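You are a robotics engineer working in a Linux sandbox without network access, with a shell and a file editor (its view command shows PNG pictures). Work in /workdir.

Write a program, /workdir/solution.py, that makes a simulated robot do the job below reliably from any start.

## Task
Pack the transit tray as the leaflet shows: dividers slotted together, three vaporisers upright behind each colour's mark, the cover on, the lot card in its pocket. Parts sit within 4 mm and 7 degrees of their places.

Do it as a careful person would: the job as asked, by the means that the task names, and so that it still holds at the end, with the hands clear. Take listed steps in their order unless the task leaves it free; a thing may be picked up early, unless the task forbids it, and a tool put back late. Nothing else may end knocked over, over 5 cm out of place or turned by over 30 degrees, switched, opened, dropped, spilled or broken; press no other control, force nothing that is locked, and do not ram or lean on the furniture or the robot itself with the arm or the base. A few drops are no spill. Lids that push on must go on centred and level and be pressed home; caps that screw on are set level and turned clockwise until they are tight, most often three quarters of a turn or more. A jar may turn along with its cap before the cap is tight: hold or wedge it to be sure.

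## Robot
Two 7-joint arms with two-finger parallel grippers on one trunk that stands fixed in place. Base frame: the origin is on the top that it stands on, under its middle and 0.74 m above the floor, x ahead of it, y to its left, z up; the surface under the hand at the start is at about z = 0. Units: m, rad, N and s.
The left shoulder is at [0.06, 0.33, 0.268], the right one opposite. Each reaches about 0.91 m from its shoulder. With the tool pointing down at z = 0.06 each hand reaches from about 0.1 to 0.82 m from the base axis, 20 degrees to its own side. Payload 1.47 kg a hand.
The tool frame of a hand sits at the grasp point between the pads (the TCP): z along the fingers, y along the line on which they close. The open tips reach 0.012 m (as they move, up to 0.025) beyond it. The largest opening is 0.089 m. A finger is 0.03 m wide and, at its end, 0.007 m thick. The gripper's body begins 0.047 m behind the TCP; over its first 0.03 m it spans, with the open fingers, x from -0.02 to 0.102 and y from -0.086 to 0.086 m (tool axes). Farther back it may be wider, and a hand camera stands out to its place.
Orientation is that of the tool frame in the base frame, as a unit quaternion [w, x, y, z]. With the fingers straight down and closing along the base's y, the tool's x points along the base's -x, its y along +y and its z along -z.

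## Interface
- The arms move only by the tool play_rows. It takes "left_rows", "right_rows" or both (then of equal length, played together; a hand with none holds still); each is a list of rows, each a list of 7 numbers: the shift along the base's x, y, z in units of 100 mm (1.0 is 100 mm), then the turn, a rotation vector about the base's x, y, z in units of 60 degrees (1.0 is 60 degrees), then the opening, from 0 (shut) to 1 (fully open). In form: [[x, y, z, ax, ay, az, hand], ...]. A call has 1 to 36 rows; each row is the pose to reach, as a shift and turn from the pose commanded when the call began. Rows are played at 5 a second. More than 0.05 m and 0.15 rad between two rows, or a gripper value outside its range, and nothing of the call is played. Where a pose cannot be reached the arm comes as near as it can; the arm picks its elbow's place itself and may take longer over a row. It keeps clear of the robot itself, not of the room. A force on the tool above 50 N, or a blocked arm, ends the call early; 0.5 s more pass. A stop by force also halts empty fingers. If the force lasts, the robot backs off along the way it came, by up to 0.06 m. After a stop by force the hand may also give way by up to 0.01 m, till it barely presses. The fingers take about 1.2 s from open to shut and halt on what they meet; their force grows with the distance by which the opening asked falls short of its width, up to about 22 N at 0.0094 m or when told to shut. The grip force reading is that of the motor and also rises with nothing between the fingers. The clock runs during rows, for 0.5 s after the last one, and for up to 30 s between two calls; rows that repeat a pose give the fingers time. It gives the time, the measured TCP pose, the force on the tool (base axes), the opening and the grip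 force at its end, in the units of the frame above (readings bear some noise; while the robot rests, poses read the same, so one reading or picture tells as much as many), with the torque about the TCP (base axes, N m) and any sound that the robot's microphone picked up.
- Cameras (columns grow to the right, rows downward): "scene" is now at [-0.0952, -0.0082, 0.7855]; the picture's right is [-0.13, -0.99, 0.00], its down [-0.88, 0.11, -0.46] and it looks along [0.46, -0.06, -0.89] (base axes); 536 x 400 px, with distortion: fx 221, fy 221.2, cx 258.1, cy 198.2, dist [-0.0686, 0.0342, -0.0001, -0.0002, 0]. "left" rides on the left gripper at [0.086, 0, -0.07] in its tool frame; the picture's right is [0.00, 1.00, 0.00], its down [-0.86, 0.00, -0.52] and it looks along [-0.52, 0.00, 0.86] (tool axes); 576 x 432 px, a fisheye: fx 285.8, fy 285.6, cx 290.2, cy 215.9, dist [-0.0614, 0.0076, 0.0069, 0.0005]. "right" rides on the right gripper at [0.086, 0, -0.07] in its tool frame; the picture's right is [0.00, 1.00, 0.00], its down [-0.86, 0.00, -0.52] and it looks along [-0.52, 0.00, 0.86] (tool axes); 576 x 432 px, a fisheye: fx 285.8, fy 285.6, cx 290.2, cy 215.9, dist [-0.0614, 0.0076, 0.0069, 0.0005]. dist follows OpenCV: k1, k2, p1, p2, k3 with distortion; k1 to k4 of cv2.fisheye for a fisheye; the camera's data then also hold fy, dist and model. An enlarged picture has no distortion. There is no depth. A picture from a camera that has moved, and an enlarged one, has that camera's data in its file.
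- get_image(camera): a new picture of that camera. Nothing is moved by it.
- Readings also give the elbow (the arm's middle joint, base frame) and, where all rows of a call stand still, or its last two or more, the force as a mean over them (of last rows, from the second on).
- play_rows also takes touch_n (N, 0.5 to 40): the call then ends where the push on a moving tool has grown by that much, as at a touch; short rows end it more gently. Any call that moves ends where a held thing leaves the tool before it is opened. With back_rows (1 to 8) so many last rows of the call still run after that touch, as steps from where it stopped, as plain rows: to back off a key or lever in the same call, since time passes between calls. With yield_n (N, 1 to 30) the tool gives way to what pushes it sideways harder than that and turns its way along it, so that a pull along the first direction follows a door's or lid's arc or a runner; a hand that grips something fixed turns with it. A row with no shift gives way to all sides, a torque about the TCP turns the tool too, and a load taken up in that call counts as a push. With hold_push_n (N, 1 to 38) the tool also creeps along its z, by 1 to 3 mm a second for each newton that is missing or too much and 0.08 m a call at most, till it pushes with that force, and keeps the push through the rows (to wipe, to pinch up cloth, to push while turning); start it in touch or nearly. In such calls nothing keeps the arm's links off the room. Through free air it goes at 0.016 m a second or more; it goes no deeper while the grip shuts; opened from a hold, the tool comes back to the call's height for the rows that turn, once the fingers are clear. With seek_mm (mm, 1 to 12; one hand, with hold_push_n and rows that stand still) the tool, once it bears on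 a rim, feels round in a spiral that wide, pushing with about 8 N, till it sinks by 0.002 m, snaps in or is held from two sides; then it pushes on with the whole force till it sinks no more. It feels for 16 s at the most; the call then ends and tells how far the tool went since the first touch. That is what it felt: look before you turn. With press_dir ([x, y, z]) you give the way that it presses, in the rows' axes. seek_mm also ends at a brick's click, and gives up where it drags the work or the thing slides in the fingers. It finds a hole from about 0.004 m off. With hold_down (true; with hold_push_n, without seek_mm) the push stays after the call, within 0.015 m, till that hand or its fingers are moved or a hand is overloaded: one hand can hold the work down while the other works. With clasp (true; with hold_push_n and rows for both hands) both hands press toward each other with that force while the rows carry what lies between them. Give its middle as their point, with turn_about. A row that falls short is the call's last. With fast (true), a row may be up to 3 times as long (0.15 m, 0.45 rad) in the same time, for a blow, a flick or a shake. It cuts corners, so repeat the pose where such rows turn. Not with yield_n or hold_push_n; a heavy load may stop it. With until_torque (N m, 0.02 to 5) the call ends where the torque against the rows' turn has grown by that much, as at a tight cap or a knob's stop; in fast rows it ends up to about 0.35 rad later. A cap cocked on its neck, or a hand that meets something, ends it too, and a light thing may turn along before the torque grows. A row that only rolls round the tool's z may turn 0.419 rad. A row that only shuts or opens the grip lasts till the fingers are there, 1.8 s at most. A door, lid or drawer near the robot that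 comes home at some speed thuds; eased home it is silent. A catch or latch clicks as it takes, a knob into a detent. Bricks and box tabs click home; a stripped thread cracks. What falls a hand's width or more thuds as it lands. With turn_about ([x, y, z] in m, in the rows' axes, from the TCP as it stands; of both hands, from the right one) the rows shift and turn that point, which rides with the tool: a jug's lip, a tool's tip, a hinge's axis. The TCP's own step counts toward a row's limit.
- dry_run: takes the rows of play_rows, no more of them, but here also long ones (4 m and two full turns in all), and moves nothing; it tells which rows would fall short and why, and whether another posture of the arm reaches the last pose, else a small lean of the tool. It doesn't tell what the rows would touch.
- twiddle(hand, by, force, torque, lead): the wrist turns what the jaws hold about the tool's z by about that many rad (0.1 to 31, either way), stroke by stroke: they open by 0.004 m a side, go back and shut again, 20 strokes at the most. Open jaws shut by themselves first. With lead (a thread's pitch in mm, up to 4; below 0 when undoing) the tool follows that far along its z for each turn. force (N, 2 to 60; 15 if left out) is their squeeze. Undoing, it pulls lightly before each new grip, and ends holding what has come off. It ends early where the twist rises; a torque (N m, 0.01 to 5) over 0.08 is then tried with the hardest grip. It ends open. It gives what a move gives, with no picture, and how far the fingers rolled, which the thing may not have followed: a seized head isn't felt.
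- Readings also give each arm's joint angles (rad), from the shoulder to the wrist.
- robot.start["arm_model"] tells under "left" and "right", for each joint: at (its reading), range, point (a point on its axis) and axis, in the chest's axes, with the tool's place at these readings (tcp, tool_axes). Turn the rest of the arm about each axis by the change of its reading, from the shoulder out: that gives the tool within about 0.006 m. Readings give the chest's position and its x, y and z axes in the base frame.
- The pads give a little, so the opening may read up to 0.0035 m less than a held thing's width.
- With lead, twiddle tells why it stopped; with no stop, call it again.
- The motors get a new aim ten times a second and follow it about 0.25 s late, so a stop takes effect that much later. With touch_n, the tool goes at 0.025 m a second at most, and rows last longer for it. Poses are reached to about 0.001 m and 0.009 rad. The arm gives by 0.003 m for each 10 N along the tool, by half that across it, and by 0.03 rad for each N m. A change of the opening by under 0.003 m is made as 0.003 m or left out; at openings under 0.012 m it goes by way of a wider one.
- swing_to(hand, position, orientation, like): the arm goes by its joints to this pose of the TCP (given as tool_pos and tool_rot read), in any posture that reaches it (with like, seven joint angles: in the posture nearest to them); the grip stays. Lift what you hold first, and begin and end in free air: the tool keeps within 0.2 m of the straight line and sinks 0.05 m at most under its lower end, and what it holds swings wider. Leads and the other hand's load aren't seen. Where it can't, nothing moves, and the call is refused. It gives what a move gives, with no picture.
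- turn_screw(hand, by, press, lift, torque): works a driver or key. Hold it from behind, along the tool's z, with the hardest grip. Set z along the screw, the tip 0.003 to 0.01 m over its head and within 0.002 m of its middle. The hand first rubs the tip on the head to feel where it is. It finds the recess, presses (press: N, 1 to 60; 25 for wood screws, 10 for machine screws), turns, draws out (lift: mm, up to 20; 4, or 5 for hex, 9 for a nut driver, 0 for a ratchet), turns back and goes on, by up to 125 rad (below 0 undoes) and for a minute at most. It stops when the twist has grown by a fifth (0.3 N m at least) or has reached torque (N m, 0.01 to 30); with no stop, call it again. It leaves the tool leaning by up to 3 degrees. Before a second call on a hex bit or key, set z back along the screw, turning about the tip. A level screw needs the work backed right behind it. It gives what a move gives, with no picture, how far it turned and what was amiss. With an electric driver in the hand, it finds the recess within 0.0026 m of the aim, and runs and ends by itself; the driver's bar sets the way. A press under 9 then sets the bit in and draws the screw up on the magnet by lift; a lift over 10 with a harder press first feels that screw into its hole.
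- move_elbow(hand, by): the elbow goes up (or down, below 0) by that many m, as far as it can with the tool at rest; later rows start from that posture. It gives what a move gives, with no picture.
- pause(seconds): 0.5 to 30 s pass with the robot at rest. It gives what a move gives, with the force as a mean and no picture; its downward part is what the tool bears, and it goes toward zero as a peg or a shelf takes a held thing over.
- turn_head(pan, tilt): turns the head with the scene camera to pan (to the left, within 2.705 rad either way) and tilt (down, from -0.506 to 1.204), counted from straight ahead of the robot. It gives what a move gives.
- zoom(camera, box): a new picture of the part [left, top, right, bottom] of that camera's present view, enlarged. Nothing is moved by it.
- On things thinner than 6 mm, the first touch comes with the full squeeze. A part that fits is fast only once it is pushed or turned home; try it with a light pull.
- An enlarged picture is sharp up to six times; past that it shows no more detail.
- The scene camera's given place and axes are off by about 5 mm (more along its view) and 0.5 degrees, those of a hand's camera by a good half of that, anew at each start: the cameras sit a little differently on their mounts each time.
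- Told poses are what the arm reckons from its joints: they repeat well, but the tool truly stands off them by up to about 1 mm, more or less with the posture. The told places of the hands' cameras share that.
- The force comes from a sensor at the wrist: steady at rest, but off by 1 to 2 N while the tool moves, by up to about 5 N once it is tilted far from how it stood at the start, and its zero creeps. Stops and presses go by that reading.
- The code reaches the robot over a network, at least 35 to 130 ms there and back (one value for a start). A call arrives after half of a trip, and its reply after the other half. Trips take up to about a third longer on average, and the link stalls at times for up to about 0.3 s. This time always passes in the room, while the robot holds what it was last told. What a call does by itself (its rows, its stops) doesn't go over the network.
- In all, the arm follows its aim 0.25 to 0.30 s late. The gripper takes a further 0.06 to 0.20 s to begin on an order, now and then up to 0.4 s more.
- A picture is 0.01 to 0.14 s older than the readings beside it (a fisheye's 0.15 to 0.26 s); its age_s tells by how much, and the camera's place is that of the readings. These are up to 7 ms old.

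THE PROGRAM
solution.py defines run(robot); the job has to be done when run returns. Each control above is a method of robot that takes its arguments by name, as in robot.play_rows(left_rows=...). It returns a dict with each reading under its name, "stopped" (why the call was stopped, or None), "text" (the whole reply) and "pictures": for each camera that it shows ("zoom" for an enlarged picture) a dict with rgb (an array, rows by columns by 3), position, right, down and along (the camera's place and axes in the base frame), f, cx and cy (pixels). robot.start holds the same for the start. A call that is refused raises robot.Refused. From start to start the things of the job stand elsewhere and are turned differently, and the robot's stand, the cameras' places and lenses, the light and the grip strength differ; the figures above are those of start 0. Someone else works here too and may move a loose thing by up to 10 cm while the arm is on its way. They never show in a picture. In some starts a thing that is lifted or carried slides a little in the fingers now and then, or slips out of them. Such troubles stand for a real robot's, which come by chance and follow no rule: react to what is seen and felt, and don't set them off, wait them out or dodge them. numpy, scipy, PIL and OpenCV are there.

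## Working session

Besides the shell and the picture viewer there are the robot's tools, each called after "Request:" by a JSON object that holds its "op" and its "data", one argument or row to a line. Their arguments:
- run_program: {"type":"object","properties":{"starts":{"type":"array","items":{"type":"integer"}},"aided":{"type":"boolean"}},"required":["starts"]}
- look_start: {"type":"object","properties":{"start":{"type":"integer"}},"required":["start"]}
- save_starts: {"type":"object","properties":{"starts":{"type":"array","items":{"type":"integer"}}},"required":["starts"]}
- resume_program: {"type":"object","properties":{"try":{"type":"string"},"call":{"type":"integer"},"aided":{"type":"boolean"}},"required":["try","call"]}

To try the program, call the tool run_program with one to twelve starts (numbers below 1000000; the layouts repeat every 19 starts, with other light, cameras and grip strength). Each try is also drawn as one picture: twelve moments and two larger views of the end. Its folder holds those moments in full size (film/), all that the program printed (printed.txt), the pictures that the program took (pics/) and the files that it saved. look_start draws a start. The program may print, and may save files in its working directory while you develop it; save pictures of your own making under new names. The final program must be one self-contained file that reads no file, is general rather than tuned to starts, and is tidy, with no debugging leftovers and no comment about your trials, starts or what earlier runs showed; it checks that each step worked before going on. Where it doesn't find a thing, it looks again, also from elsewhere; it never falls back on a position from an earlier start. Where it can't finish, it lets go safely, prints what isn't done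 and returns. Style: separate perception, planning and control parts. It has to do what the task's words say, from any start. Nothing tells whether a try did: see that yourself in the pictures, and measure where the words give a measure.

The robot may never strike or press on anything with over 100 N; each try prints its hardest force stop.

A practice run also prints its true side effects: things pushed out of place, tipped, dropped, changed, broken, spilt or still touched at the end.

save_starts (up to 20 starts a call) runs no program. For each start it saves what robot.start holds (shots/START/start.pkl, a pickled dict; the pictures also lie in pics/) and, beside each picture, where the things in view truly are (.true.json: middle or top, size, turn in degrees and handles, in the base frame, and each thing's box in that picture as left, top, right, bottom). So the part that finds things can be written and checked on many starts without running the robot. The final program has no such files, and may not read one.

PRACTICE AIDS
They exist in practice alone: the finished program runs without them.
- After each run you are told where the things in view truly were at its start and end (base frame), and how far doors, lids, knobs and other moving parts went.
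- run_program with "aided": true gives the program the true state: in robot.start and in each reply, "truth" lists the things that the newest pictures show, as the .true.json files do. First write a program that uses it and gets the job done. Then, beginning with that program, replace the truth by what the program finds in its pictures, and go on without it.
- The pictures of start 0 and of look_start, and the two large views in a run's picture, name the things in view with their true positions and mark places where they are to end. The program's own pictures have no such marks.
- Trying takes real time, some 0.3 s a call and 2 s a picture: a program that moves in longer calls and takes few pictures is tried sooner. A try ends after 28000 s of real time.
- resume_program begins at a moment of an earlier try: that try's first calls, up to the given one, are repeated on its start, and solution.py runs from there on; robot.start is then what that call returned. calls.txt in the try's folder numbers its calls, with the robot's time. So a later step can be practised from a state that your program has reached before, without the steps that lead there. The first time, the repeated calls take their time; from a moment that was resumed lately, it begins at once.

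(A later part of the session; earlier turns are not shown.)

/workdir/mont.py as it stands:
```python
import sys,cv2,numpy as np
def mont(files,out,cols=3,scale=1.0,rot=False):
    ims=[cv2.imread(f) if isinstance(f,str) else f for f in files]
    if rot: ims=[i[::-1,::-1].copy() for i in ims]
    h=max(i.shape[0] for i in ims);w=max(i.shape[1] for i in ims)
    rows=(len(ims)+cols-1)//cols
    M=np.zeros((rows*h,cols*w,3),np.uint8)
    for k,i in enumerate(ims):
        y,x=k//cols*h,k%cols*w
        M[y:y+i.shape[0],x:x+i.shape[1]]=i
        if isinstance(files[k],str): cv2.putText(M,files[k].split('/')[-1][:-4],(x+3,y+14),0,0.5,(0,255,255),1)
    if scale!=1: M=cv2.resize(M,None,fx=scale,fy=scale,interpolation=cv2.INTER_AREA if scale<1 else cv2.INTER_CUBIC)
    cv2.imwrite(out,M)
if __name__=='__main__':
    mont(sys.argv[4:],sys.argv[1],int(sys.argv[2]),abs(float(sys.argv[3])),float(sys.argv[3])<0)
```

```bash
cd /workdir && sed -n 1,290p src/f_job.py
```

```text
# =============================================================================
# Control: the job
# =============================================================================

SURVEY = {"right": ((400, -420), (270, -420), (250, -160), (400, -160)),
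          "left": ((400, 60), (250, 60), (270, 280), (400, 280))}
SURVEY_Z = 340.0
ELSEWHERE = ((0, 0, 0.0), (0, 0, 0.0), (25, 45, 0.35), (-10, -45, -0.35))    # x, y and yaw of later surveys
PARKED = {"left": shift(260, 680, 360) @ POINT_DOWN, "right": shift(260, -680, 360) @ POINT_DOWN}
ATTEMPTS = 8                    # for each part
TOUCH = {LONG.name: 10.0, SHORT.name: 10.0, VAPORISER.name: 6.0, COVER.name: 10.0, CARD.name: 3.0}
SEATED = {LONG.name: 8.0, SHORT.name: 6.0, VAPORISER.name: 12.0, COVER.name: 9.0, CARD.name: 2.5}
PRESS = {LONG.name: 8.0, SHORT.name: 10.0, COVER.name: 25.0}
SEEN = {LONG.name: 0.42, SHORT.name: 0.55, VAPORISER.name: 0.6, COVER.name: 0.33, CARD.name: 0.6}
SLIDE, TOE = 1.4, 4.0
DITHER = ((0, 0), (0, 0), (0.8, 0.5), (-0.8, -0.5), (0.8, -0.8), (-0.8, 0.8))

Load = namedtuple("Load", "arm grasp rest")     # rest: the pose in which the part can be set down again


class Packer:
    def __init__(self, robot):
        self.arms = {side: Arm(robot, side) for side in ("left", "right")}
        self.refused = robot.Refused
        self.scene = Scene()
        self.busy = None
        self.load = None

    def note(self, *words):
        pass

    # ---- Taking turns and looking round

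    def use(self, side):
        """The arm of that side, with the other one out of its way."""
        for other in self.arms.values():
            if other.side != side and distance(other.aim, PARKED[other.side]) > 20:
                other.retreat(SURVEY_Z)
                if not other.travel(PARKED[other.side]):
                    raise Setback(f"the {other.side} arm can't get out of the way")
        self.busy = side
        return self.arms[side]

    def survey(self, attempt):
        """Looks over the bench with both hand cameras and lists what stands where."""
        views, (dx, dy, yaw) = [], ELSEWHERE[attempt % len(ELSEWHERE)]
        for side in sorted(SURVEY, key=lambda side: side != self.busy):
            arm, spots = self.use(side), SURVEY[side]
            arm.retreat(SURVEY_Z)
            arm.grip(FULL_OPENING)
            poses = [on_table(x + dx, y + dy, yaw, SURVEY_Z) @ POINT_DOWN for x, y in spots]
            views += [arm.look() for pose in poses if arm.travel(pose)]
        plan, scene = Plan(views), self.scene
        scene.tray = find_tray(plan, scene.tray, bool(scene.packed(COVER)))
        rack, slots = find_plates(views, plan, len(scene.packed(LONG, SHORT)), scene.tray, scene.rack)
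        if not scene.places:
            scene.furnish(rack)
        parts = [Part(RACK_ORDER[k], slot(rack, k), slot=k) for k in slots]
        cover = Part(COVER, spot_cover(plan)[1])
        if not scene.packed(COVER) and separation(cover.blocks(), [TRAY_BLOCK.at(scene.tray)]) > -10.0:
            parts.append(cover)
        for colour in COLOURS:
            missing = 3 - sum(place.colour == colour for place in scene.packed())
            fits = find_vaporisers(views, plan, colour, scene.tray, missing) if missing else []
            parts += [Part(VAPORISER, fit.pose, colour) for fit in fits]
        scene.loose = [part for part in parts if not scene.doubts(part.pose)]
        self.note("survey", views)
        for place in scene.lacking():
            self.seek(views, place)

    def look_round(self, arm, quarters, points):
        """Enlarged views of some points, one for each quarter turn that the arm can reach."""
        arm.grip(FULL_OPENING)
        return [arm.look(points) for choices in quarters if any(arm.travel(pose) for pose in choices)]

    def seek(self, views, place):
        """Looks for the part of a place wherever it may have fallen, and measures it from close by."""
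        scene, kind = self.scene, place.kind
        setting = scene.setting(kind, place.colour)
        guesses = spot_strays(views, kind, place.colour, setting, scene.tray)
        guesses.insert(0 if place.tried else len(guesses), scene.tray @ place.seat)
        for guess in sorted(guesses, key=scene.doubts)[:4]:
            centre = moved(guess, painted_points(kind).mean(0))
            spot = on_table(*centre[:2], np.pi / 4, max(0.0, centre[2] - 50.0))
            rounds = {arm: viewpoints(arm.plain, spot, setting.known, scene.boards) for arm in self.arms.values()}
            arm = max(rounds, key=lambda arm: (arm.calibrated, len(rounds[arm]), -abs(arm.plain.polar(spot)[0] - 450)))
            points = np.vstack([b.at(guess).lattice() for b in bulk(kind, 20.0)])
            close = self.look_round(self.use(arm.side), rounds[arm], points)
            fit = locate(close, kind, place.colour, guess, setting) if len(close) > 1 else Fit(guess, 0.0)
            self.note("seek", close, kind, place.colour, guess, fit, setting)
            if fit.quality > 0.4:
                scene.loose.append(Part(kind, at_rest(kind, fit.pose), place.colour, stray=True))
                return
            scene.doubted.append(guess)

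    def calibrate(self, arm, known=None):
        """Finds how a hand camera sits, from views of the tray; returns those views."""
        scene = self.scene
        clutter = scene.blocks(margin=2.0)
        views = self.look_round(arm, viewpoints(arm.plain, scene.tray, scene.blocks(), scene.boards),
                                TRAY_BLOCK.at(scene.tray).lattice())
        if len(views) < (3 if known is None else 1):
            return []
        poses = [fit_standing(view, TRAY, scene.tray, clutter, 16.0, lift=12.0).pose for view in views]
        mount, fit = fit_mount(views, poses, TRAY, clutter, known)
        self.note("calibrate", arm, mount, views, fit)
        if fit.quality < 0.45:
            return []
        scene.tray, arm.mount, arm.calibrated = fit.pose, mount, True
        for view in views:
            view.camera = view.tool @ mount
        return views

    def read_tray(self):
        """Calibrates both cameras on the empty tray and reads its colour marks."""
        scene = self.scene
        first, second = sorted(self.arms, key=lambda s: abs(self.arms[s].plain.polar(scene.tray)[0] - 400))
        views = self.calibrate(self.use(first))
        views += self.calibrate(self.use(second), scene.tray if views else None)
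        if not views:
            raise Setback("it was not seen clearly")
        facing = min(views, key=lambda view: moved(inverse(scene.tray), view.eye)[1])
        marks, clearness = read_marks(facing, scene.tray)
        self.note("marks", marks, clearness)
        if clearness < 0.3:
            raise Setback("the colour marks can't be read")
        scene.places = packing_list(marks)

    # ---- Picking up what stands

    def fees(self, pose):
        """What it costs to use each arm, in each of the postures that suit a pose."""
        fees = {}
        for side, arm in self.arms.items():
            fees[arm.plain] = 0.5 * (side != self.busy) + 6.0 * (not arm.calibrated)
            if arm.plain.polar(pose)[0] < 280.0:
                fees[arm.rolled_over] = fees[arm.plain] + 0.8
        return fees

    def approach(self, parts, place):
        """Brings a hand over one of some parts, in a posture from which it can take it to its place."""
        scene = self.scene
        fees = self.fees(scene.tray @ place.seat)
        options = [route for part in parts for route in routes(fees, scene, part, place)]
        for route in sorted(options, key=lambda route: route.cost)[:12]:
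            arm, grasp = self.use(route.model.side), route.grasp
            way_out = [route.part.pose @ grasp.pose, lifted(route.part.pose, grasp)]
            if arm.travel(lookout(route.part, grasp), route.model) and arm.reaches(
                    way_out + way_down(scene.tray, route)):
                self.note("route", route)
                return arm, route
            self.note("refused", route)
        scene.doubted += [part.pose for part in parts]
        raise Setback("no arm can take it to its place" if parts else "it can't be found")

    def examine(self, arm, part):
        """Measures the pose of the part under the hand."""
        kind = part.kind
        view = arm.look(np.vstack([b.lattice() for b in part.blocks(12.0)]))
        swing = (0.4, 0.1) if kind is VAPORISER else (0.1, 0.025)
        fit = fit_standing(view, kind.shape, part.pose, self.scene.blocks(but=part), 11.0, *swing)
        self.note("examine", view, part, fit)
        if fit.quality < 0.55 or kind is VAPORISER and (fit.quality < 0.65 or tint([view], fit.pose) != part.colour):
            self.scene.doubted.append(part.pose)
            raise Setback("it is not where it was")
        return fit.pose

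    def pick(self, place):
        """Grips a standing part for a place and lifts it; returns its route."""
        parts = self.scene.candidates(place)
        for _ in range(3):
            arm, route = self.approach(parts, place)
            part, grasp, expected = route.part, route.grasp, route.part.pose
            if abs(arm.opening - approach_opening(grasp.width)) > 1.0:
                arm.grip(approach_opening(grasp.width))
            part.pose, parts = self.examine(arm, part), [part]
            if abs(wrap(heading(part.pose) - heading(expected))) < 0.25:
                break
        tool, kind = part.pose @ grasp.pose, part.kind
        depth = kind.height - kind.grip_z
        arm.move(shift(z=max(depth + 12.0, 125.0 - kind.grip_z)) @ tool)
        if arm.lower(lambda z: shift(z=z) @ tool, arm.aim[2, 3] - tool[2, 3], 0.0, (depth,), 4.0) > 2.0:
            raise Setback("the fingers met something above it")
        arm.close_on(grasp.width)
        self.note("gripped", arm.width, arm.reading("grasp_force"), arm.reading("force"))
        self.scene.loose.remove(part)
        if part.slot is not None:
            self.scene.rack = part.pose @ inverse(slot(np.eye(4), part.slot))
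        self.load = Load(arm, grasp, part.pose)
        arm.move(lifted(part.pose, grasp))
        return route

    # ---- Picking up what has fallen

    def first_in_reach(self, options, poses):
        """Brings a hand to the first of the poses(option) of an option whose others it can reach from there."""
        for option in options[:10]:
            arm, (above, *others) = self.use(option.model.side), poses(option)
            if arm.travel(above, option.model) and arm.reaches(others, True):
                return arm, option
        raise Setback("no arm can get at it where it lies")

    def push_clear(self, options):
        """Pushes a fallen part away from the things that leave the fingers no room."""
        arm, push = self.first_in_reach(options, lambda push: way_in(push.tool) + [shift(*push.way) @ push.tool])
        self.note("push", push.model.side, push.cost, push.tool[:3, 3], push.tool[:3, 2], push.way)
        arm.grip(0.0)
        arm.move(way_in(push.tool)[1], True, 8.0)
        if arm.lower(lambda z: push.tool @ shift(z=-z), 45.0, 0.0, (16.0, 8.0, 0.0), 2.5) < 3.0:
            start = shift(z=0.5 * bool(arm.reply["stopped"])) @ arm.aim
            arm.follow([shift(*push.way * t) @ start for t in np.linspace(0.0, 1.0, 30)], 5.0)
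        self.note("pushed", arm.pose[:3, 3], bool(arm.reply["stopped"]), arm.reading("force"))
        arm.move(shift(*-0.04 * push.way) @ arm.aim, True)
        arm.move(arm.aim @ shift(z=-45.0), True)

    def take_up(self, part, options):
        """Grips a fallen part in the first of some ways that is in reach, and lifts it."""
        arm, lift = self.first_in_reach(options, lambda lift: way_in(lift.tool))
        grasp, (above, poised, tool) = lift.grasp, way_in(lift.tool)
        self.note("lift", lift, tool)
        self.scene.fumbled.append(tool)
        arm.grip(lift.gape + SLACK)
        arm.move(poised, True, 8.0)
        arm.take(tool, grasp.width, lift.gape - grasp.width)
        self.note("gripped", arm.width, arm.reading("grasp_force"), arm.reading("force"))
        self.scene.loose.remove(part)
        self.load = Load(arm, grasp, part.pose)
        if arm.lower(lambda z: shift(z=-z) @ tool, 0.0, -40.0, (), 12.0) > -35.0:
            raise Setback("it does not come free")
        arm.rise(above[2, 3] + 30.0)
        arm.retreat(PASS_Z)

    def present(self, giver, taker, part, ends):
        """Holds the part out and brings the other hand up to it; returns their exchange."""
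        held = self.load.grasp
        for exchange in exchanges(giver.plain, taker.plain, part.kind, held, ends)[:6]:
            tool = exchange.pose @ exchange.grasp.pose
            self.use(giver.side)
            self.note("exchange", exchange, held)
            if giver.swing(exchange.pose @ held.pose, giver.plain):
                if taker.swing(tool @ shift(z=-150.0), taker.plain) and taker.reaches([tool], True):
                    return exchange
            if giver.width < held.width - 1.5:
                raise Setback("it has slipped from the fingers")
        raise Setback("the hands can't meet")

    def pass_on(self, part, ends):
        """Lets the other hand measure the held part and take it, if it sits as was thought."""
        giver, held, rest = self.load
        taker, = (arm for arm in self.arms.values() if arm is not giver)
        _, pose, grasp = self.present(giver, taker, part, ends)
        back, in_the_way, views = taker.aim, hand_at(giver.pose, held.width), []
        taker.grip(FULL_OPENING)
        for spot in sidelong(pose @ grasp.pose):
            if clearance(spot, FULL_OPENING, in_the_way) > 10.0 and taker.reaches([spot], True):
                taker.move(spot, True)
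                views.append(taker.look(np.vstack([b.at(pose).lattice() for b in bulk(part.kind, 12.0)])))
                views[-1].hand += in_the_way
        fit = locate(views, part.kind, part.colour, pose, Setting([], []), True) if len(views) > 1 else Fit(pose, 0.0)
        self.note("seek", views, part.kind, part.colour, pose, fit, Setting([], []))
        if fit.quality < 0.45:
            taker.move(back, True)
            raise Setback("it does not sit in the fingers as it should")
        held = held._replace(pose=inverse(fit.pose) @ giver.pose)
        self.load = Load(giver, held, rest @ self.load.grasp.pose @ inverse(held.pose))
        tool = fit.pose @ grasp.pose
        if np.linalg.norm(rotation_between(pose, fit.pose)) > 0.35 or not side_by_side(held, grasp):
            taker.move(back, True)
            return
        taker.grip(grasp.width + SLACK)
        taker.move(tool @ shift(z=-45.0), True)
        taker.take(tool, grasp.width)
        self.note("gripped", taker.width, taker.reading("force"), giver.reading("force"))
        giver.grip(held.width + SLACK)
        self.load = Load(taker, grasp, set_down(taker.plain, part, grasp))
        giver.move(giver.aim @ shift(z=-90.0), True)

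    def rescue(self, part, options, ends):
        """Takes up a fallen part and passes it on till a hand holds it by its top; returns its route."""
        self.take_up(part, options)
        for _ in range(5):
            arm, grasp, _ = self.load
            for route in ready(arm.side, grasp, ends):
                above, *others = way_down(self.scene.tray, route)
                if route.cost < ends[0].cost + 2 * PASS_COST and self.use(arm.side).travel(
                        above, route.model) and arm.reaches(others):
                    return route
            self.pass_on(part, ends)
        raise Setback("no hand gets hold of its top")
```

```bash
cd /workdir && sed -n 290,540p src/f_job.py; cat src/z_dev.py
```

```text
    def ends(self, part, place):
        """The ways to put a part in when a hand holds it by its top, the cheapest first."""
        fees = self.fees(self.scene.tray @ place.seat)
        ends = [end for grasp in grasps(part.kind)[:2] for end in endings(fees, self.scene, part, place, grasp)]
        if not ends:
            raise Setback("no arm can take it to its place")
        return sorted(ends, key=lambda end: end.cost)

    def fetch(self):
        """Gets hold of a part that is due, a fallen one if there is room round it; returns place and route."""
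        scene = self.scene
        standing = [place for place in scene.due() if scene.candidates(place)]
        for place, part in itertools.product(scene.due(), scene.loose):
            if part.stray and place.takes(part):
                ends = self.ends(part, place)
                fees = self.fees(part.pose)
                grips = lifts(fees, scene, part, ends)
                shoves = pushes(fees, scene, part, ends) if cheapest(grips) > EASY else []
                self.note("stray", place, len(grips), cheapest(grips), cheapest(shoves))
                if standing and min(cheapest(grips), cheapest(shoves)) > EASY:
                    continue
                if cheapest(grips) <= cheapest(shoves):
                    return place, self.rescue(part, grips, ends)
                self.push_clear(shoves)
                raise Setback("it lay too close to other things to be gripped")
        place = (standing or scene.due())[0]
        return place, self.pick(place)

    # ---- Putting in

    def sight(self, arm, kind, hold):
        """Measures, in one picture, the held part and the tray under it; returns the hold."""
        scene = self.scene
        held = [b.at(arm.pose @ hold) for b in bulk(kind)]
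        view = arm.look(np.vstack([b.lattice() for b in held + [TRAY_BLOCK.at(scene.tray)]]), 300)
        part = fit_held(view, kind, hold)
        shape, clutter = scene.landmarks(kind, view.tool @ part.pose)
        tray = fit_standing(view, shape, scene.tray, clutter, 4.0, 0.03, 0.015)
        if tray.quality < 0.6 and kind is not COVER:
            wider = fit_standing(view, shape, scene.tray, clutter, 14.0)
            tray = wider if wider.quality > tray.quality + 0.04 else tray
        self.note("sight", view, kind, hold, part, tray, clutter, shape)
        if part.quality < 0.3:
            raise Setback("it does not sit in the fingers as it should")
        if tray.quality < (0.3 if kind is COVER else 0.4):
            raise Setback("the tray is not where it was")
        if kind is not COVER or distance(tray.pose, scene.tray) > 2.5:
            scene.tray = tray.pose
        return part.pose

    def lead_in(self, arm, place, goal, hold):
        """Leads a divider into its grooves, one end first; returns its height over the goal, or None."""
        kind, level = place.kind, GROOVE_TOP - place.release[2, 3]
        tilt = SLANT[kind.name]

        def tool(slide, share, z):
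            return goal @ slanted(kind, level, slide, tilt * share, TOE - z) @ inverse(hold)

        touchdown = RIM - GROOVE_TOP + TOE
        start = place.guides[0] - level + TOE + 5.0
        arm.move(tool(-SLIDE, 1.0, start))
        z = arm.lower(lambda z: tool(-SLIDE, 1.0, z), start, 0.0, (start - 5.0, touchdown, 1.0), 8.0)
        self.note("toe", bool(arm.reply["stopped"]), arm, goal, hold)
        if z > TOE - 1.0:
            return None
        z = z + 1.0 if arm.reply["stopped"] else 0.0
        arm.follow([tool(slide, 1.0, z) for slide in np.linspace(-SLIDE, SLIDE, 4)])
        self.note("slid", False, arm, goal, hold)
        stopped = arm.follow([tool(SLIDE + 0.4 * t, 1.0 - t, z) for t in np.linspace(0.1, 1.0, 10)], 9.0)
        self.note("heel", bool(stopped), arm, goal, hold)
        return None if stopped else level - TOE + z

    def insert(self, place, route):
        """Lowers the held part into its place, and tries anew where it catches."""
        arm, scene, kind = self.load.arm, self.scene, place.kind
        divider = kind in (LONG, SHORT)
        arm.move(lifted(scene.tray @ route.release, route.grasp))
        place.tried = True
        hold = self.sight(arm, kind, inverse(route.grasp.pose))
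        height, poised = CARRY_Z - route.release[2, 3], place.guides[0] + 12.0
        overshoot = 0.0 if kind in (SHORT, CARD) else 2.5
        for attempt, (dx, dy) in enumerate(DITHER):
            def line(z):
                return scene.tray @ route.release @ shift(dx, dy, z) @ inverse(hold)

            arm.move(line(height))
            if attempt or divider:
                if height > poised and arm.lower(line, height, poised, (), TOUCH[kind.name]) > poised + 2:
                    raise Setback("something is in its way")
                height, hold = poised, self.sight(arm, kind, hold)
                arm.move(line(height))
            if divider:
                height = self.lead_in(arm, place, line(0.0) @ hold, hold)
                dx += SLIDE
            if height is not None:
                left = arm.lower(line, height, -overshoot, place.guides[divider:] + (0.0,), TOUCH[kind.name])
                self.note("lowered", bool(arm.reply["stopped"]), arm, line(0.0) @ hold, hold)
                if left < SEATED[kind.name]:
                    return
                if left > poised - 5.0:
                    raise Setback("something is in its way")
            height = poised
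            arm.rise(line(height)[2, 3])
        raise Setback("it does not go in")

    def let_go(self, way):
        """Opens the fingers a little and draws them off the part in a direction."""
        (arm, grasp, _), self.load = self.load, None
        arm.grip(grasp.width + 6.0)
        arm.move(shift(*way * max(50.0, CLEAR_Z - arm.aim[2, 3])) @ arm.aim, True)

    def put_back(self):
        """Sets the held part down where it was taken from, or else where the hand is."""
        arm, grasp, rest = self.load
        tool = rest @ grasp.pose
        self.use(arm.side).travel(shift(z=CARRY_Z) @ tool, arm.model)
        below = shift(z=tool[2, 3] - arm.aim[2, 3]) @ arm.aim
        arm.lower(lambda z: shift(z=z) @ below, arm.aim[2, 3] - tool[2, 3], -2.0, (14.0, 0.0), 4.0)
        self.let_go(-below[:3, 2])

    def press(self, arm, pose, force):
        """Presses down with shut fingers, whose tips should come to rest at a pose."""
        tool = pose @ shift(z=FINGERTIP) @ POINT_DOWN
        arm.grip(0.0)
        arm.move(shift(z=arm.aim[2, 3] - tool[2, 3]) @ tool)
        start = arm.aim[2, 3] - tool[2, 3]
        left = arm.lower(lambda z: shift(z=z) @ tool, start, -1.5 - 0.3 * force, (12.0, 6.0, 0.0, -6.0), force)
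        self.note("pressed", bool(arm.reply["stopped"]), left, arm.reading("force"))
        arm.rise(tool[2, 3] + start)
        return left

    def right_card(self, arm):
        """Tips the leaning card upright with the side of the shut fingers and presses it home."""
        def fingers(edge, z):
            return self.scene.tray @ shift(edge + 16.0, 0, z + FINGERTIP) @ POINT_DOWN

        top = FLOOR + CARD.height
        arm.grip(0.0)
        if not arm.travel(fingers(POCKET_X + 22.0, 135.0), arm.model):
            raise Setback("the card is out of reach")
        self.note("card", arm.look(block((90, 125), 40, (0, 70)).at(self.scene.tray).lattice()), [])
        arm.lower(lambda z: fingers(POCKET_X + 22.0, z), 135.0, top + 3.0, (), 4.0)
        arm.follow([fingers(edge, top + 3.0) for edge in np.linspace(POCKET_X + 21, POCKET_X + 2.5, 14)], 4.0)
        self.note("tipped", bool(arm.reply["stopped"]), arm.reading("force"))
        arm.rise(top + 25.0 + FINGERTIP)
        self.press(arm, self.scene.tray @ shift(POCKET_X + 12.0, 0, top), 5.0)
        arm.rise(CLEAR_Z)

    def press_home(self, arm, place):
        top = self.scene.tray @ place.seat @ shift(z=place.kind.height)
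        if abs(wrap(heading(top) - heading(arm.aim))) > np.pi / 2:
            top = top @ turn(z=np.pi)
        if self.press(arm, top, PRESS[place.kind.name]) > 3.5:
            raise Setback("it does not sit right down")

    def seen_in_place(self, arm, place):
        scene = self.scene
        seat = scene.tray @ place.seat
        view = arm.look(np.vstack([b.at(seat).lattice() for b in bulk(place.kind, 10.0)]))
        clutter = scene.blocks(but=place, margin=1.0) + [b.at(scene.tray) for b in TRAY.solids]
        fit = fit_standing(view, place.kind.shape, seat, clutter, 4.0, 0.03, 0.03)
        self.note("confirm", view, place, fit, clutter)
        return fit.quality > SEEN[place.kind.name]

    def finish(self, arm, place):
        """Brings home a part that has been let go, and checks by a picture that it is there."""
        for _ in range(3 if place.kind is CARD else 1):
            if place.kind is CARD:
                self.right_card(arm)
            elif place.kind is not VAPORISER:
                self.press_home(arm, place)
            if self.seen_in_place(arm, place):
                return
        raise Setback("it is not seen in its place")

    def adopt(self, part, place):
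        """Presses home a part that has been found in its place."""
        if place.kind.name in PRESS:
            arm, _ = self.first_in_reach(self.ends(part, place), lambda end: way_down(self.scene.tray, end))
            self.press_home(arm, place)
        self.scene.loose.remove(part)

    def transfer(self):
        """Fills the next place."""
        scene = self.scene
        self.note("start", scene.due()[0])
        for place, part in itertools.product(scene.due(), scene.loose):
            if place.holds(scene.tray, part):
                self.adopt(part, place)
                break
        else:
            place, route = self.fetch()
            arm = self.load.arm
            self.insert(place, route)
            self.let_go((scene.tray @ route.release)[:3, 2])
            self.finish(arm, place)
        place.filled = True
        scene.doubted, scene.fumbled = [], []

    # ---- The job, step by step

    def free_hands(self):
        """Puts back what is held and lifts the hands over the things."""
        if self.load and self.load.arm.width > self.load.grasp.width - 1.0:
            self.put_back()
        self.load = None
        for arm in self.arms.values():
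            arm.retreat(SURVEY_Z)

    def persist(self, what, step, surveyed=True):
        """Carries out a step; after a setback it looks the bench over and tries again."""
        for attempt in range(ATTEMPTS):
            try:
                if not surveyed:
                    self.free_hands()
                    self.survey(attempt)
                step()
                return True
            except (Setback, self.refused) as setback:
                print(f"{what}: {setback}")
                self.note("SETBACK", str(setback))
                surveyed = False
        return False

    def fill(self):
        while self.scene.unfilled() and self.persist(self.scene.due()[0], self.transfer):
            pass

    def work(self):
        if self.persist("tray", self.read_tray, surveyed=False):
            self.fill()
        try:
            self.free_hands()
        except (Setback, self.refused) as setback:
            print(setback)
        if self.scene.unfilled() or not self.scene.places:
            print("not done:", ", ".join(map(str, self.scene.unfilled())) or "nothing is packed")


def run(robot):
    Packer(robot).work()


# ---------------- development recorder (not part of the final program)
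import pickle as _pk, time as _tm, traceback as _tb, base64 as _b64
np.set_printoptions(precision=1, suppress=True, linewidth=200)
_LOG = open("log.txt", "w")
_REC = []
_ST = {"calls": 0, "t": 0.0, "pic": 0}
def _p(*a): print(f"[{_ST['calls']:4d} {_ST['t']:6.1f}]", *a, file=_LOG, flush=True)
def _xyt(p): return np.r_[p[:2, 3], np.degrees(heading(p))]
def _tw(p): return np.r_[p[:3, 3], np.degrees(rotation_between(np.eye(4), p))]
def _over(view, items, text):
    im = np.clip(view.rgb[:, :, ::-1] * 1.15, 0, 255).astype(np.uint8)
    for shape, pose, clutter in items:
        pts, px, nr, scale = visible_edges(view, shape, inverse(view.camera) @ pose, view.hand + list(clutter))
        if not len(px): continue
        off, _ = nearest_edges(view, px, nr, max(1.8, 0.6 * np.median(scale)))
        for (u, v), o, s in zip(px, off, scale):
            cv2.circle(im, (int(u * 16), int(v * 16)), 14, (0, 255, 0) if abs(o) < max(0.7, 0.35 * s) else (0, 0, 255), -1, cv2.LINE_AA, 4)
    cv2.putText(im, f"{_ST['calls']} {text}", (3, 14), 0, 0.5, (0, 255, 255), 1)
    cv2.imwrite(f"o{_ST['calls']:04d}_{text.split()[0]}{len(_REC)}.jpg", im)
def _rec(tag, view, **kw):
    _REC.append(dict(tag=tag, call=_ST["calls"], pic=view.meta, tool=view.tool, camera=view.camera, opening=view.opening, bench=view.bench, truth=_ST.get("truth"), **kw))
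_oldinit = View.__init__
def _vinit(self, picture, tool, opening, mount, bench):
    _oldinit(self, picture, tool, opening, mount, bench)
    self.meta = dict(picture, rgb=cv2.imencode(".png", picture["rgb"])[1].tobytes()); self.opening = opening
View.__init__ = _vinit
def _state(P):
    return dict(tray=P.scene.tray, rack=P.scene.rack, boards=[tuple(b) for b in P.scene.boards], busy=P.busy, loose=[(p.kind.name, p.pose, p.colour, p.slot, p.stray) for p in P.scene.loose],
                marks=[p.colour for p in P.scene.places if p.colour][::3], filled=[p.filled for p in P.scene.places],
                arms={s: dict(mount=a.mount, calibrated=a.calibrated, aim=a.aim, opening=a.opening, bench=a.bench) for s, a in P.arms.items()})
def _note(self, what, *a):
    if what == "calibrate":
        arm, mount, views, fit = a
        _p(what, arm.side, len(views), "mount", _tw(inverse(CAMERA_MOUNT) @ mount), "tray", _xyt(fit.pose), "q %.2f" % fit.quality)
        for v in views:
            v.camera = v.tool @ mount; _rec("cal", v, state=_state(self)); _over(v, [(TRAY, fit.pose, self.scene.blocks(margin=2))], "cal")
    elif what == "examine":
        view, part, fit = a
        _p(what, part.colour, part.kind.name, _xyt(fit.pose), "moved", _xyt(fit.pose) - _xyt(part.pose), "q %.2f" % fit.quality)
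        _rec(what, view, kind=part.kind.name, colour=part.colour, guess=part.pose, fit=tuple(fit), state=_state(self))
        _over(view, [(part.kind.shape, fit.pose, self.scene.blocks(but=part))], "examine %.2f" % fit.quality)
    elif what == "sight":
        view, kind, hold, part, tray, clutter, shape = a
        _p(what, "hold", _tw(inverse(hold) @ part.pose), "q %.2f" % part.quality, "tray", _xyt(inverse(self.scene.tray) @ tray.pose), "q %.2f" % tray.quality)
        _rec(what, view, kind=kind.name, hold=hold, part=tuple(part), tray=tuple(tray), state=_state(self))
        _over(view, [(kind.shape, view.tool @ part.pose, []), (shape, tray.pose, clutter)], "sight %.2f %.2f" % (part.quality, tray.quality))
    elif what in ("toe", "slid", "heel", "lowered"):
        st, arm, goal, hold = a; R = (goal[:3, :3]).T
        _p(" ", what, "STOP" if st else "", "at", _tw(inverse(goal) @ arm.pose @ hold), "F", R @ arm.reading("force"), "T", R @ arm.reading("wrist_torque") * 100, "w %.1f" % arm.width)
    elif what == "confirm":
        view, place, fit, clutter = a
        _p(what, _xyt(inverse(self.scene.tray @ place.seat) @ fit.pose), "q %.2f" % fit.quality)
        _rec(what, view, place=self.scene.places.index(place), fit=tuple(fit), state=_state(self))
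        _over(view, [(place.kind.shape, fit.pose, clutter)], "confirm %.2f" % fit.quality)
    elif what == "survey":
        _p(what, len(a[0]), "tray", _xyt(self.scene.tray), " ".join("%s(%.0f,%.0f)" % ((p.colour or p.kind.name)[0], *p.pose[:2, 3]) for p in self.scene.loose))
        for v in a[0]: _rec(what, v, state=_state(self))
    elif what == "seek":
        views, kind, colour, guess, fit, setting = a; mid = middle_of(kind, fit.pose)
        near = [t for t in _ST.get("truth") or [] if kind.name in t["name"] and np.linalg.norm(np.array(t.get("centre", t.get("top"))) * 1e3 - mid) < 30]
        _p(what, colour, kind.name, len(views), "mid", mid, "z", np.round(fit.pose[:3, 2], 2).tolist(), "from guess %.0f mm %.0f deg" % (np.linalg.norm(mid - middle_of(kind, guess)), np.degrees(np.linalg.norm(rotation_between(guess, fit.pose)))), "q %.2f" % fit.quality,
           *[("TRUE", (np.array(t.get("centre", t.get("top"))) * 1e3 - mid).round(1).tolist(), "tilt", t.get("tilt", 0), "vs %.0f" % np.degrees(np.arccos(np.clip(fit.pose[2, 2], -1, 1)))) for t in near[:1]])
        for k, v in enumerate(views):
            _rec(what, v, kind=kind.name, colour=colour, guess=guess, fit=tuple(fit), setting=[[tuple(b) for b in s] for s in setting], extra=[tuple(b) for b in v.hand[9:]], state=_state(self))
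            _over(v, [(kind.shape, fit.pose, setting.known)], "seek %.2f" % fit.quality)
    elif what == "lift":
        l, tool = a; _p(what, l.model.side, l.model.forearm, "cost %.1f w %.1f gape %.1f" % (l.cost, l.grasp.width, l.gape), "at", _xyt(tool), "z %.0f tilt %.0f" % (tool[2, 3], np.degrees(np.arccos(min(1, -tool[2, 2])))), "tips", moved(l.grasp.pose, (0, 0, FINGERTIP)), "dir", l.grasp.pose[:3, 2])
    elif what == "exchange":
        e, held = a; _p(what, "cost %.1f w %.1f" % (e.cost, e.grasp.width), "tips", moved(e.grasp.pose, (0, 0, FINGERTIP)), "dir", e.grasp.pose[:3, 2], "giver", (e.pose @ held.pose)[:3, 3], (e.pose @ held.pose)[:3, 2], "taker", (e.pose @ e.grasp.pose)[:3, 2])
    elif what == "start":
        _p("=====", a[0]); _REC.append(dict(tag="state", call=_ST["calls"], state=_state(self)))
    elif what in ("refused", "route"):
        r = a[0]; _p(what, r.model.side, r.model.forearm, "cost %.1f" % r.cost, "w", r.grasp.width, "grasp", _xyt(r.part.pose @ r.grasp.pose), "tilt %.0f" % np.degrees(np.arccos(min(1, -r.grasp.pose[2, 2]))), _ST.get("dry", "")[:200] if what == "refused" else "")
    elif a and isinstance(a[0], View):
        _rec(what, a[0], state=_state(self)); _over(a[0], a[1], what); _p(what, *a[2:])
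    else:
        _p(what, *[("%.1f" % x if isinstance(x, float) else x) for x in a])
Packer.note = _note
class _Spy:
    def __init__(s, r): s._r = r; s.start = r.start; s.Refused = r.Refused
    def __getattr__(s, n):
        f = getattr(s._r, n)
        def g(**k):
            try: o = f(**k)
            except s._r.Refused as e:
                _ST["dry"] = str(e); _p("REFUSED", n, str(e)[:200]); raise
            _ST["calls"] += 1; _ST["t"] = o.get("time_s", _ST["t"])
            if n == "dry_run":
                _ST["dry"] = o["text"]
                if "every row is in reach" not in o["text"]: _p("DRY", list(k), " ".join(o["text"].split())[:330])
            if n == "play_rows" and "short" in o["text"] and not o.get("stopped"): _p("SHORT", [l for l in o["text"].split("\n") if "short" in l][0][:200])
            if n in ("zoom", "get_image") and "truth" in o: _ST["truth"] = o["truth"].get("things") if isinstance(o["truth"], dict) else o["truth"]
            if o.get("stopped") and "as much as was asked" not in str(o["stopped"]): _p("STOP", n, o["stopped"])
            if n != "dry_run" and ("sound" in o["text"].lower() or "heard" in o["text"].lower()): _p("SOUND", [l for l in o["text"].split("\n") if "sound" in l.lower() or "heard" in l.lower()])
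            return o
        return g
def _resume(robot):
    st, first, call = _pk.loads(_b64.b64decode(RESUME))
    _ST["calls"] = call
    _REC.append(dict(tag="first", start={**first, "pictures": {k: dict(v) for k, v in first["pictures"].items()}}))
    for side in ("left", "right"): first["pictures"][side]["rgb"] = np.zeros((432, 576, 3), np.uint8)
    robot.start = {**first, **{k: v for k, v in robot.start.items() if k != "pictures"}, "arm_model": first["arm_model"]}
    P = Packer(robot); K = {k.name: k for k in (LONG, SHORT, CARD, VAPORISER, COVER)}
    P.scene.tray, P.busy = np.array(st["tray"]), st["busy"]
    P.scene.loose = [Part(K[n], np.array(p), *c) for n, p, *c in st["loose"]]; P.scene.rack = None if st.get("rack") is None else np.array(st["rack"]); P.scene.places = packing_list(st["marks"])
    if st.get("boards"): P.scene.boards = [Box(*map(np.array, b)) for b in st["boards"]]
    elif P.scene.rack is not None: P.scene.furnish(P.scene.rack)
    for p, f in zip(P.scene.places, st["filled"]): p.filled = f
    for side, d in st["arms"].items():
        for k, v in d.items(): setattr(P.arms[side], k, np.array(v) if isinstance(v, list) else v)
        if P.arms[side].reading("joint angles")[4] > 1.8: P.arms[side].model = P.arms[side].rolled_over
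    RESUME_HOOK(P)
def _snap(P, name, point, half=45):
    """zoomed head camera picture round a point"""
    robot = P.arms["left"].robot
    if "scene" not in _ST: _ST["scene"] = robot.get_image(camera="scene")["pictures"]["scene"]
    p = _ST["scene"]; d = np.array(point) / 1e3 - p["position"]
    u, v = p["cx"] + p["f"] * (d @ p["right"]) / (d @ p["along"]), p["cy"] + p["f"] * (d @ p["down"]) / (d @ p["along"])
    im = robot.zoom(camera="scene", box=[int(u - half), int(v - half * .75), int(u + half), int(v + half * .75)])["pictures"]["zoom"]["rgb"]
    cv2.imwrite(f"x{_ST['calls']:04d}_{name}.jpg", im[:, :, ::-1])
def RESUME_HOOK(P): P.fill()
RESUME = ""
_run = run
def run(robot):
    t0 = _tm.time()
    if not RESUME: _REC.append(dict(tag="first", start={**robot.start, "pictures": {k: dict(v, rgb=None) for k, v in robot.start["pictures"].items()}}))
    try:
        if RESUME: _resume(_Spy(robot))
        else: _run(_Spy(robot))
    except Exception:
        _p(_tb.format_exc()); print(_tb.format_exc().strip().split("\n")[-1])
    _p("end; real %.0f s" % (_tm.time() - t0))
    _pk.dump(_REC, open("rec.pkl", "wb"))
```

```bash
cd /workdir && cat rl.sh; ls runs | tail -12; ./rl.sh 028_start3 440 530 230
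```

```text
#!/bin/bash
# rescue log lines of a run: rl.sh RUN [FROM TO]
awk -F'[][]' -v a=${2:-0} -v b=${3:-99999} '{split($2,w," ")} w[1]+0>=a && w[1]+0<=b' runs/$1/log.txt | grep -E "DROP|seek|stray|lift |exchange|SETBACK|STOP [a-z]|SHORT|Error|push" | grep -v "lowered" | sed -E "s/^\[ *([0-9]+) +[0-9.]+\]/\1/; s/ +/ /g; s/; the commanded pose.*//; s/stopped in row//; s/'//g; s/from guess/fg/" | cut -c1-${4:-170}
027_start4
027_start5
027_start6
027_start9
028_start0
028_start13
028_start14
028_start16
028_start17
028_start26
028_start3
028_start30
451 stray pink vaporiser 0 inf 29.4
508 SETBACK it does not go in
```

```bash
cd /workdir && awk -F'[][]' '{split($2,w," ")} w[1]+0>=425 && w[1]+0<=560' runs/028_start3/log.txt | cut -c1-220; ls runs/028_start3 | grep -E "^o0(4[6-9]|50)"
```

```text
[ 425  765.4] DRY ['right_rows'] right hand would fall short: row 4, 5, 6, 7 (row 4: the arm would meet the other arm; short by 0.023 m and 0.541 rad; no clear posture reaches the last pose from here)
[ 425  765.4] refused right 0.0 cost 7.4 w 10.6 grasp [186.2 212.5  60.2] tilt 0 right hand would fall short: row 4, 5, 6, 7 (row 4: the arm would meet the other arm; short by 0.023 m and 0.541 rad; no clear posture reac
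[ 425  765.4] REFUSED swing_to it found no way there; nothing moved
[ 426  765.4] DRY ['right_rows'] right hand would fall short: row 5, 6, 7, 8 (row 5: the arm would meet the other arm; short by 0.027 m and 0.663 rad; no clear posture reaches the last pose from here)
[ 426  765.4] refused right 0.0 cost 8.1 w 10.6 grasp [189.3 217.8  60.2] tilt 14 right hand would fall short: row 5, 6, 7, 8 (row 5: the arm would meet the other arm; short by 0.027 m and 0.663 rad; no clear posture rea
[ 426  765.4] REFUSED swing_to it found no way there; nothing moved
[ 427  765.4] DRY ['right_rows'] right hand would fall short: row 2 (row 2: the arm would meet the other arm; short by 0.052 m and 0.122 rad; no clear posture reaches the last pose from here)
[ 427  765.4] refused right 0.0 cost 8.4 w 10.6 grasp [ 186.2  212.5 -119.8] tilt 0 right hand would fall short: row 2 (row 2: the arm would meet the other arm; short by 0.052 m and 0.122 rad; no clear posture reaches th
[ 427  765.4] REFUSED swing_to it found no way there; nothing moved
[ 428  765.4] DRY ['right_rows'] right hand would fall short: row 2 (row 2: the arm would meet the other arm; short by 0.055 m and 0.175 rad; no clear posture reaches the last pose from here)
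[ 428  765.4] refused right 0.0 cost 8.5 w 10.6 grasp [ 183.2  207.2 -119.8] tilt 14 right hand would fall short: row 2 (row 2: the arm would meet the other arm; short by 0.055 m and 0.175 rad; no clear posture reaches t
[ 428  765.4] REFUSED swing_to it found no way there; nothing moved
[ 429  765.4] DRY ['right_rows'] right hand would fall short: row 4, 5, 6, 7 (row 4: the arm would meet the other arm; short by 0.023 m and 0.541 rad; no clear posture reaches the last pose from here)
[ 429  765.4] refused right 0.0 cost 8.6 w 10.6 grasp [186.2 212.5  60.2] tilt 0 right hand would fall short: row 4, 5, 6, 7 (row 4: the arm would meet the other arm; short by 0.023 m and 0.541 rad; no clear posture reac
[ 435  775.8] route left 0.0 cost 9.6 w 10.6 grasp [448.8 270.8  60.2] tilt 0 
[ 438  778.7] examine pink vaporiser [447.1 268.1  55.5] moved [-1.6 -2.8 -4.6] q 0.91
[ 441  784.5] gripped 10.8 27.6 [-0.1  0.4  0.1]
[ 445  792.0] sight hold [ 0.8  0.7 -0.1 -0.  -0.   0. ] q 0.92 tray [-0.1  1.9  0.3] q 0.79
[ 447  802.4]   lowered STOP at [-0.3 -0.2  2.7 -0.   0.2 -0.1] F [-0.1  0.3  0.6] T [-12.6   7.8   0. ] w 10.3
[ 451  806.0] confirm [-0.6  0.3 -0.2] q 0.84
[ 451  806.0] ===== pink vaporiser
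[ 451  806.0] stray pink vaporiser 0 inf 29.4
[ 453  823.1] REFUSED swing_to it found no way there; nothing moved
[ 454  823.1] DRY ['right_rows'] right hand would fall short: row 10, 11 (row 10: the arm would meet the robot's body; short by 0.038 m and 0.052 rad; no clear posture reaches the last pose from here)
[ 454  823.1] refused right 0.0 cost 8.1 w 10.6 grasp [186.2 212.5  60.2] tilt 0 right hand would fall short: row 10, 11 (row 10: the arm would meet the robot's body; short by 0.038 m and 0.052 rad; no clear posture reac
[ 454  823.1] REFUSED swing_to it found no way there; nothing moved
[ 455  823.1] DRY ['right_rows'] right hand would fall short: row 10, 11 (row 10: the arm would meet the other arm; short by 0.05 m and 0.052 rad; no clear posture reaches the last pose from here)
[ 455  823.1] refused right 0.0 cost 8.6 w 10.6 grasp [189.3 217.8  60.2] tilt 14 right hand would fall short: row 10, 11 (row 10: the arm would meet the other arm; short by 0.05 m and 0.052 rad; no clear posture reaches
[ 455  823.1] REFUSED swing_to it found no way there; nothing moved
[ 456  823.1] DRY ['right_rows'] right hand would fall short: row 10, 11 (row 10: the arm would meet the other arm; short by 0.043 m and 0.209 rad; no clear posture reaches the last pose from here)
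[ 456  823.1] refused right 0.0 cost 9.0 w 10.6 grasp [ 186.2  212.5 -119.8] tilt 0 right hand would fall short: row 10, 11 (row 10: the arm would meet the other arm; short by 0.043 m and 0.209 rad; no clear posture reac
[ 456  823.1] REFUSED swing_to it found no way there; nothing moved
[ 457  823.1] DRY ['right_rows'] right hand would fall short: row 10, 11 (row 10: the arm would meet the other arm; short by 0.031 m and 0.14 rad; no clear posture reaches the last pose from here)
[ 457  823.1] refused right 0.0 cost 9.0 w 10.6 grasp [ 183.2  207.2 -119.8] tilt 14 right hand would fall short: row 10, 11 (row 10: the arm would meet the other arm; short by 0.031 m and 0.14 rad; no clear posture reac
[ 459  829.9] DRY ['right_rows'] right hand would fall short: row 2 (row 2: the arm would meet the other arm; short by 0.025 m and 0.0 rad; another posture of the arm reaches the last pose)
[ 459  829.9] refused right 2.8 cost 10.2 w 10.6 grasp [ 183.2  207.2 -119.8] tilt 14 right hand would fall short: row 2 (row 2: the arm would meet the other arm; short by 0.025 m and 0.0 rad; another posture of the arm 
[ 465  843.2] route left 0.0 cost 10.3 w 10.6 grasp [ 180.9  203.2 -119.8] tilt 26 
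[ 468  845.9] examine pink vaporiser [187.1 211.1  62.9] moved [ 0.9 -1.4  2.7] q 0.84
[ 471  852.0] gripped 10.8 27.8 [ 0.6  0.3 -0.7]
[ 475  862.6] sight hold [ 0.8 -0.8  0.5  0.1  0.  -0. ] q 0.68 tray [ 0.5 -0.9  0.1] q 0.84
[ 477  869.4]   lowered STOP at [-0.1  1.1 46.3  0.3  0.3 -0.2] F [-0.1 -1.4  1.2] T [23.6  3.2 10. ] w 10.8
[ 481  872.5] sight hold [-0.  -0.5  0.1 -0.1  0.   0.1] q 0.63 tray [-0.7  0.2 -0.2] q 0.75
[ 483  876.2]   lowered STOP at [-0.1 -0.1 46.6 -0.3  0.1 -0.2] F [-0.2 -1.3  1.3] T [18.4  6.1  8. ] w 10.8
[ 487  879.2] sight hold [-0.  -0.2  0.  -0.1  0.   0.1] q 0.64 tray [-0.1  0.1  0. ] q 0.78
[ 489  883.0]   lowered STOP at [-0.4 -0.  46.4 -0.1  0.  -0.1] F [-0.1 -1.2  1.4] T [16.8  2.8  8. ] w 10.8
[ 493  886.2] sight hold [-0.  -0.2  0.  -0.1  0.   0.1] q 0.61 tray [-0.  -0.2  0. ] q 0.77
[ 495  889.9]   lowered STOP at [-0.  -0.2 46.5 -0.2  0.1  0.1] F [-0.1 -1.2  1.4] T [15.   4.1  8. ] w 10.8
[ 499  893.0] sight hold [-0.1 -0.1  0.  -0.1  0.   0.1] q 0.62 tray [ 0.3 -0.1 -0. ] q 0.77
[ 501  896.6]   lowered STOP at [ 0.1 -0.9 46.4 -0.3  0.1  0.2] F [-0.5 -1.7  1.5] T [20.8  4.  11. ] w 10.8
[ 505  899.6] sight hold [-0.  -0.1  0.  -0.   0.   0. ] q 0.60 tray [-0.2 -0.   0. ] q 0.79
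[ 507  903.4]   lowered STOP at [-0.8 -0.8 46.6 -0.3  0.1  0.1] F [ 0.  -1.5  1.3] T [20.8  4.  10. ] w 10.8
[ 508  904.4] SETBACK it does not go in
[ 543  951.6] survey 8 tray [ 237.2 -116.1   59.9] l(496,-116) c(338,-305) p(188,211) p(424,-447) o(436,186) o(221,47) o(188,122) w(358,102) w(271,162) w(408,54) t(292,288) t(270,102) t(273,225)
[ 543  951.6] ===== pink vaporiser
[ 547  982.4] route right 2.8 cost 0.9 w 10.6 grasp [ 424.4 -446.9   95.8] tilt 0 
[ 550  985.3] examine pink vaporiser [ 421.6 -451.1  -83. ] moved [-2.8 -4.2  1.3] q 0.45
[ 550  985.3] SETBACK it is not where it was
o0468_examine85.jpg
o0475_sight86.jpg
o0481_sight87.jpg
o0487_sight88.jpg
o0493_sight89.jpg
o0499_sight90.jpg
o0505_sight91.jpg
```

```bash
cd /workdir && python3 mont.py v/m.png 2 1.0 runs/028_start3/o0475_sight86.jpg runs/028_start3/o0481_sight87.jpg runs/028_start3/o0493_sight89.jpg runs/028_start3/o0468_examine85.jpg; awk -F'[][]' '{split($2,w," ")} w[1]+0>=1780 && w[1]+0<=1860' runs/028_start14/log.txt | cut -c1-200
```

```text
[1782 3408.3] route right 0.0 cost 0.2 w 10.6 grasp [294.6  60.  -72.2] tilt 0 
[1785 3411.0] examine teal vaporiser [294.8  58.  -76. ] moved [ 0.2 -2.  -3.8] q 0.81
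[1788 3417.6] gripped 10.7 22.2 [ 0.1 -0.7 -1.1]
[1792 3424.5] sight hold [-0.3  0.3  0.  -0.2 -0.  -0.1] q 0.84 tray [ 0.4 -2.1 -0.1] q 0.66
[1794 3435.4]   lowered STOP at [ 0.2  0.8  0.9 -0.2 -0.   0.2] F [ 0.6 -0.3 -0.4] T [ 0.4 13.9 -1. ] w 10.7
[1798 3438.9] confirm [-0.5 -0.3 -1. ] q 0.92
[1798 3438.9] ===== pink vaporiser
[1798 3438.9] stray pink vaporiser 0 inf 35.5
[1803 3458.0] route right 2.8 cost 0.9 w 10.6 grasp [ 240.8   69.6 -107.8] tilt 0 
[1806 3460.7] examine teal vaporiser [241.9  67.5  76.1] moved [ 1.1 -2.1  3.9] q 0.81
[1809 3466.8] gripped 10.7 22.3 [ 0.  -1.  -0.9]
[1814 3479.8] sight hold [ 0.2 -0.7 -0.   0.   0.  -0. ] q 0.63 tray [-0.8  0.4  0.2] q 0.74
[1816 3486.6]   lowered STOP at [-0.1  0.9 46.3  0.1  0.2 -0.2] F [ 0.8 -0.1  0. ] T [-1.4 14.7  0. ] w 10.7
[1820 3489.8] sight hold [-0.  0. -0.  0.  0. -0.] q 0.59 tray [-0.  -0.2  0. ] q 0.73
[1822 3493.7]   lowered STOP at [-0.1  0.6 46.3  0.1  0.2 -0.2] F [ 0.8 -0.4  0. ] T [ 0.5 13.9 -1. ] w 10.7
[1826 3496.8] sight hold [-0.  -0.2 -0.  -0.   0.   0. ] q 0.56 tray [ 0.1  0.2 -0. ] q 0.74
[1828 3500.8]   lowered STOP at [ 0.3  0.  46.3  0.   0.2 -0.2] F [ 0.7 -0.4  0.1] T [ 0.6 11.7 -0. ] w 10.7
[1832 3503.9] sight hold [ 0.  -0.1 -0.  -0.1  0.   0. ] q 0.54 tray [0.1 0.  0. ] q 0.71
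[1834 3507.7]   lowered STOP at [-0.4  0.1 46.2 -0.   0.2 -0.2] F [ 1.1 -0.6 -0.1] T [ 3.6 13.7 -2. ] w 10.7
[1838 3510.9] sight hold [-0.1 -0.1 -0.  -0.1  0.   0. ] q 0.54 tray [ 0.1 -0.4 -0. ] q 0.70
[1840 3514.8]   lowered STOP at [-0.2  0.1 45.9 -0.1  0.2 -0.1] F [ 0.8 -0.4 -0.1] T [ 2.7 14.1 -1. ] w 10.7
[1844 3517.9] sight hold [-0.1 -0.  -0.  -0.   0.   0. ] q 0.53 tray [-0.2  0.2  0. ] q 0.69
[1846 3521.9]   lowered STOP at [-0.2 -0.1 46.3 -0.2  0.2 -0.2] F [ 1.2 -0.4 -0.3] T [ 4.5 13.3 -2. ] w 10.7
[1847 3523.0] SETBACK it does not go in
```

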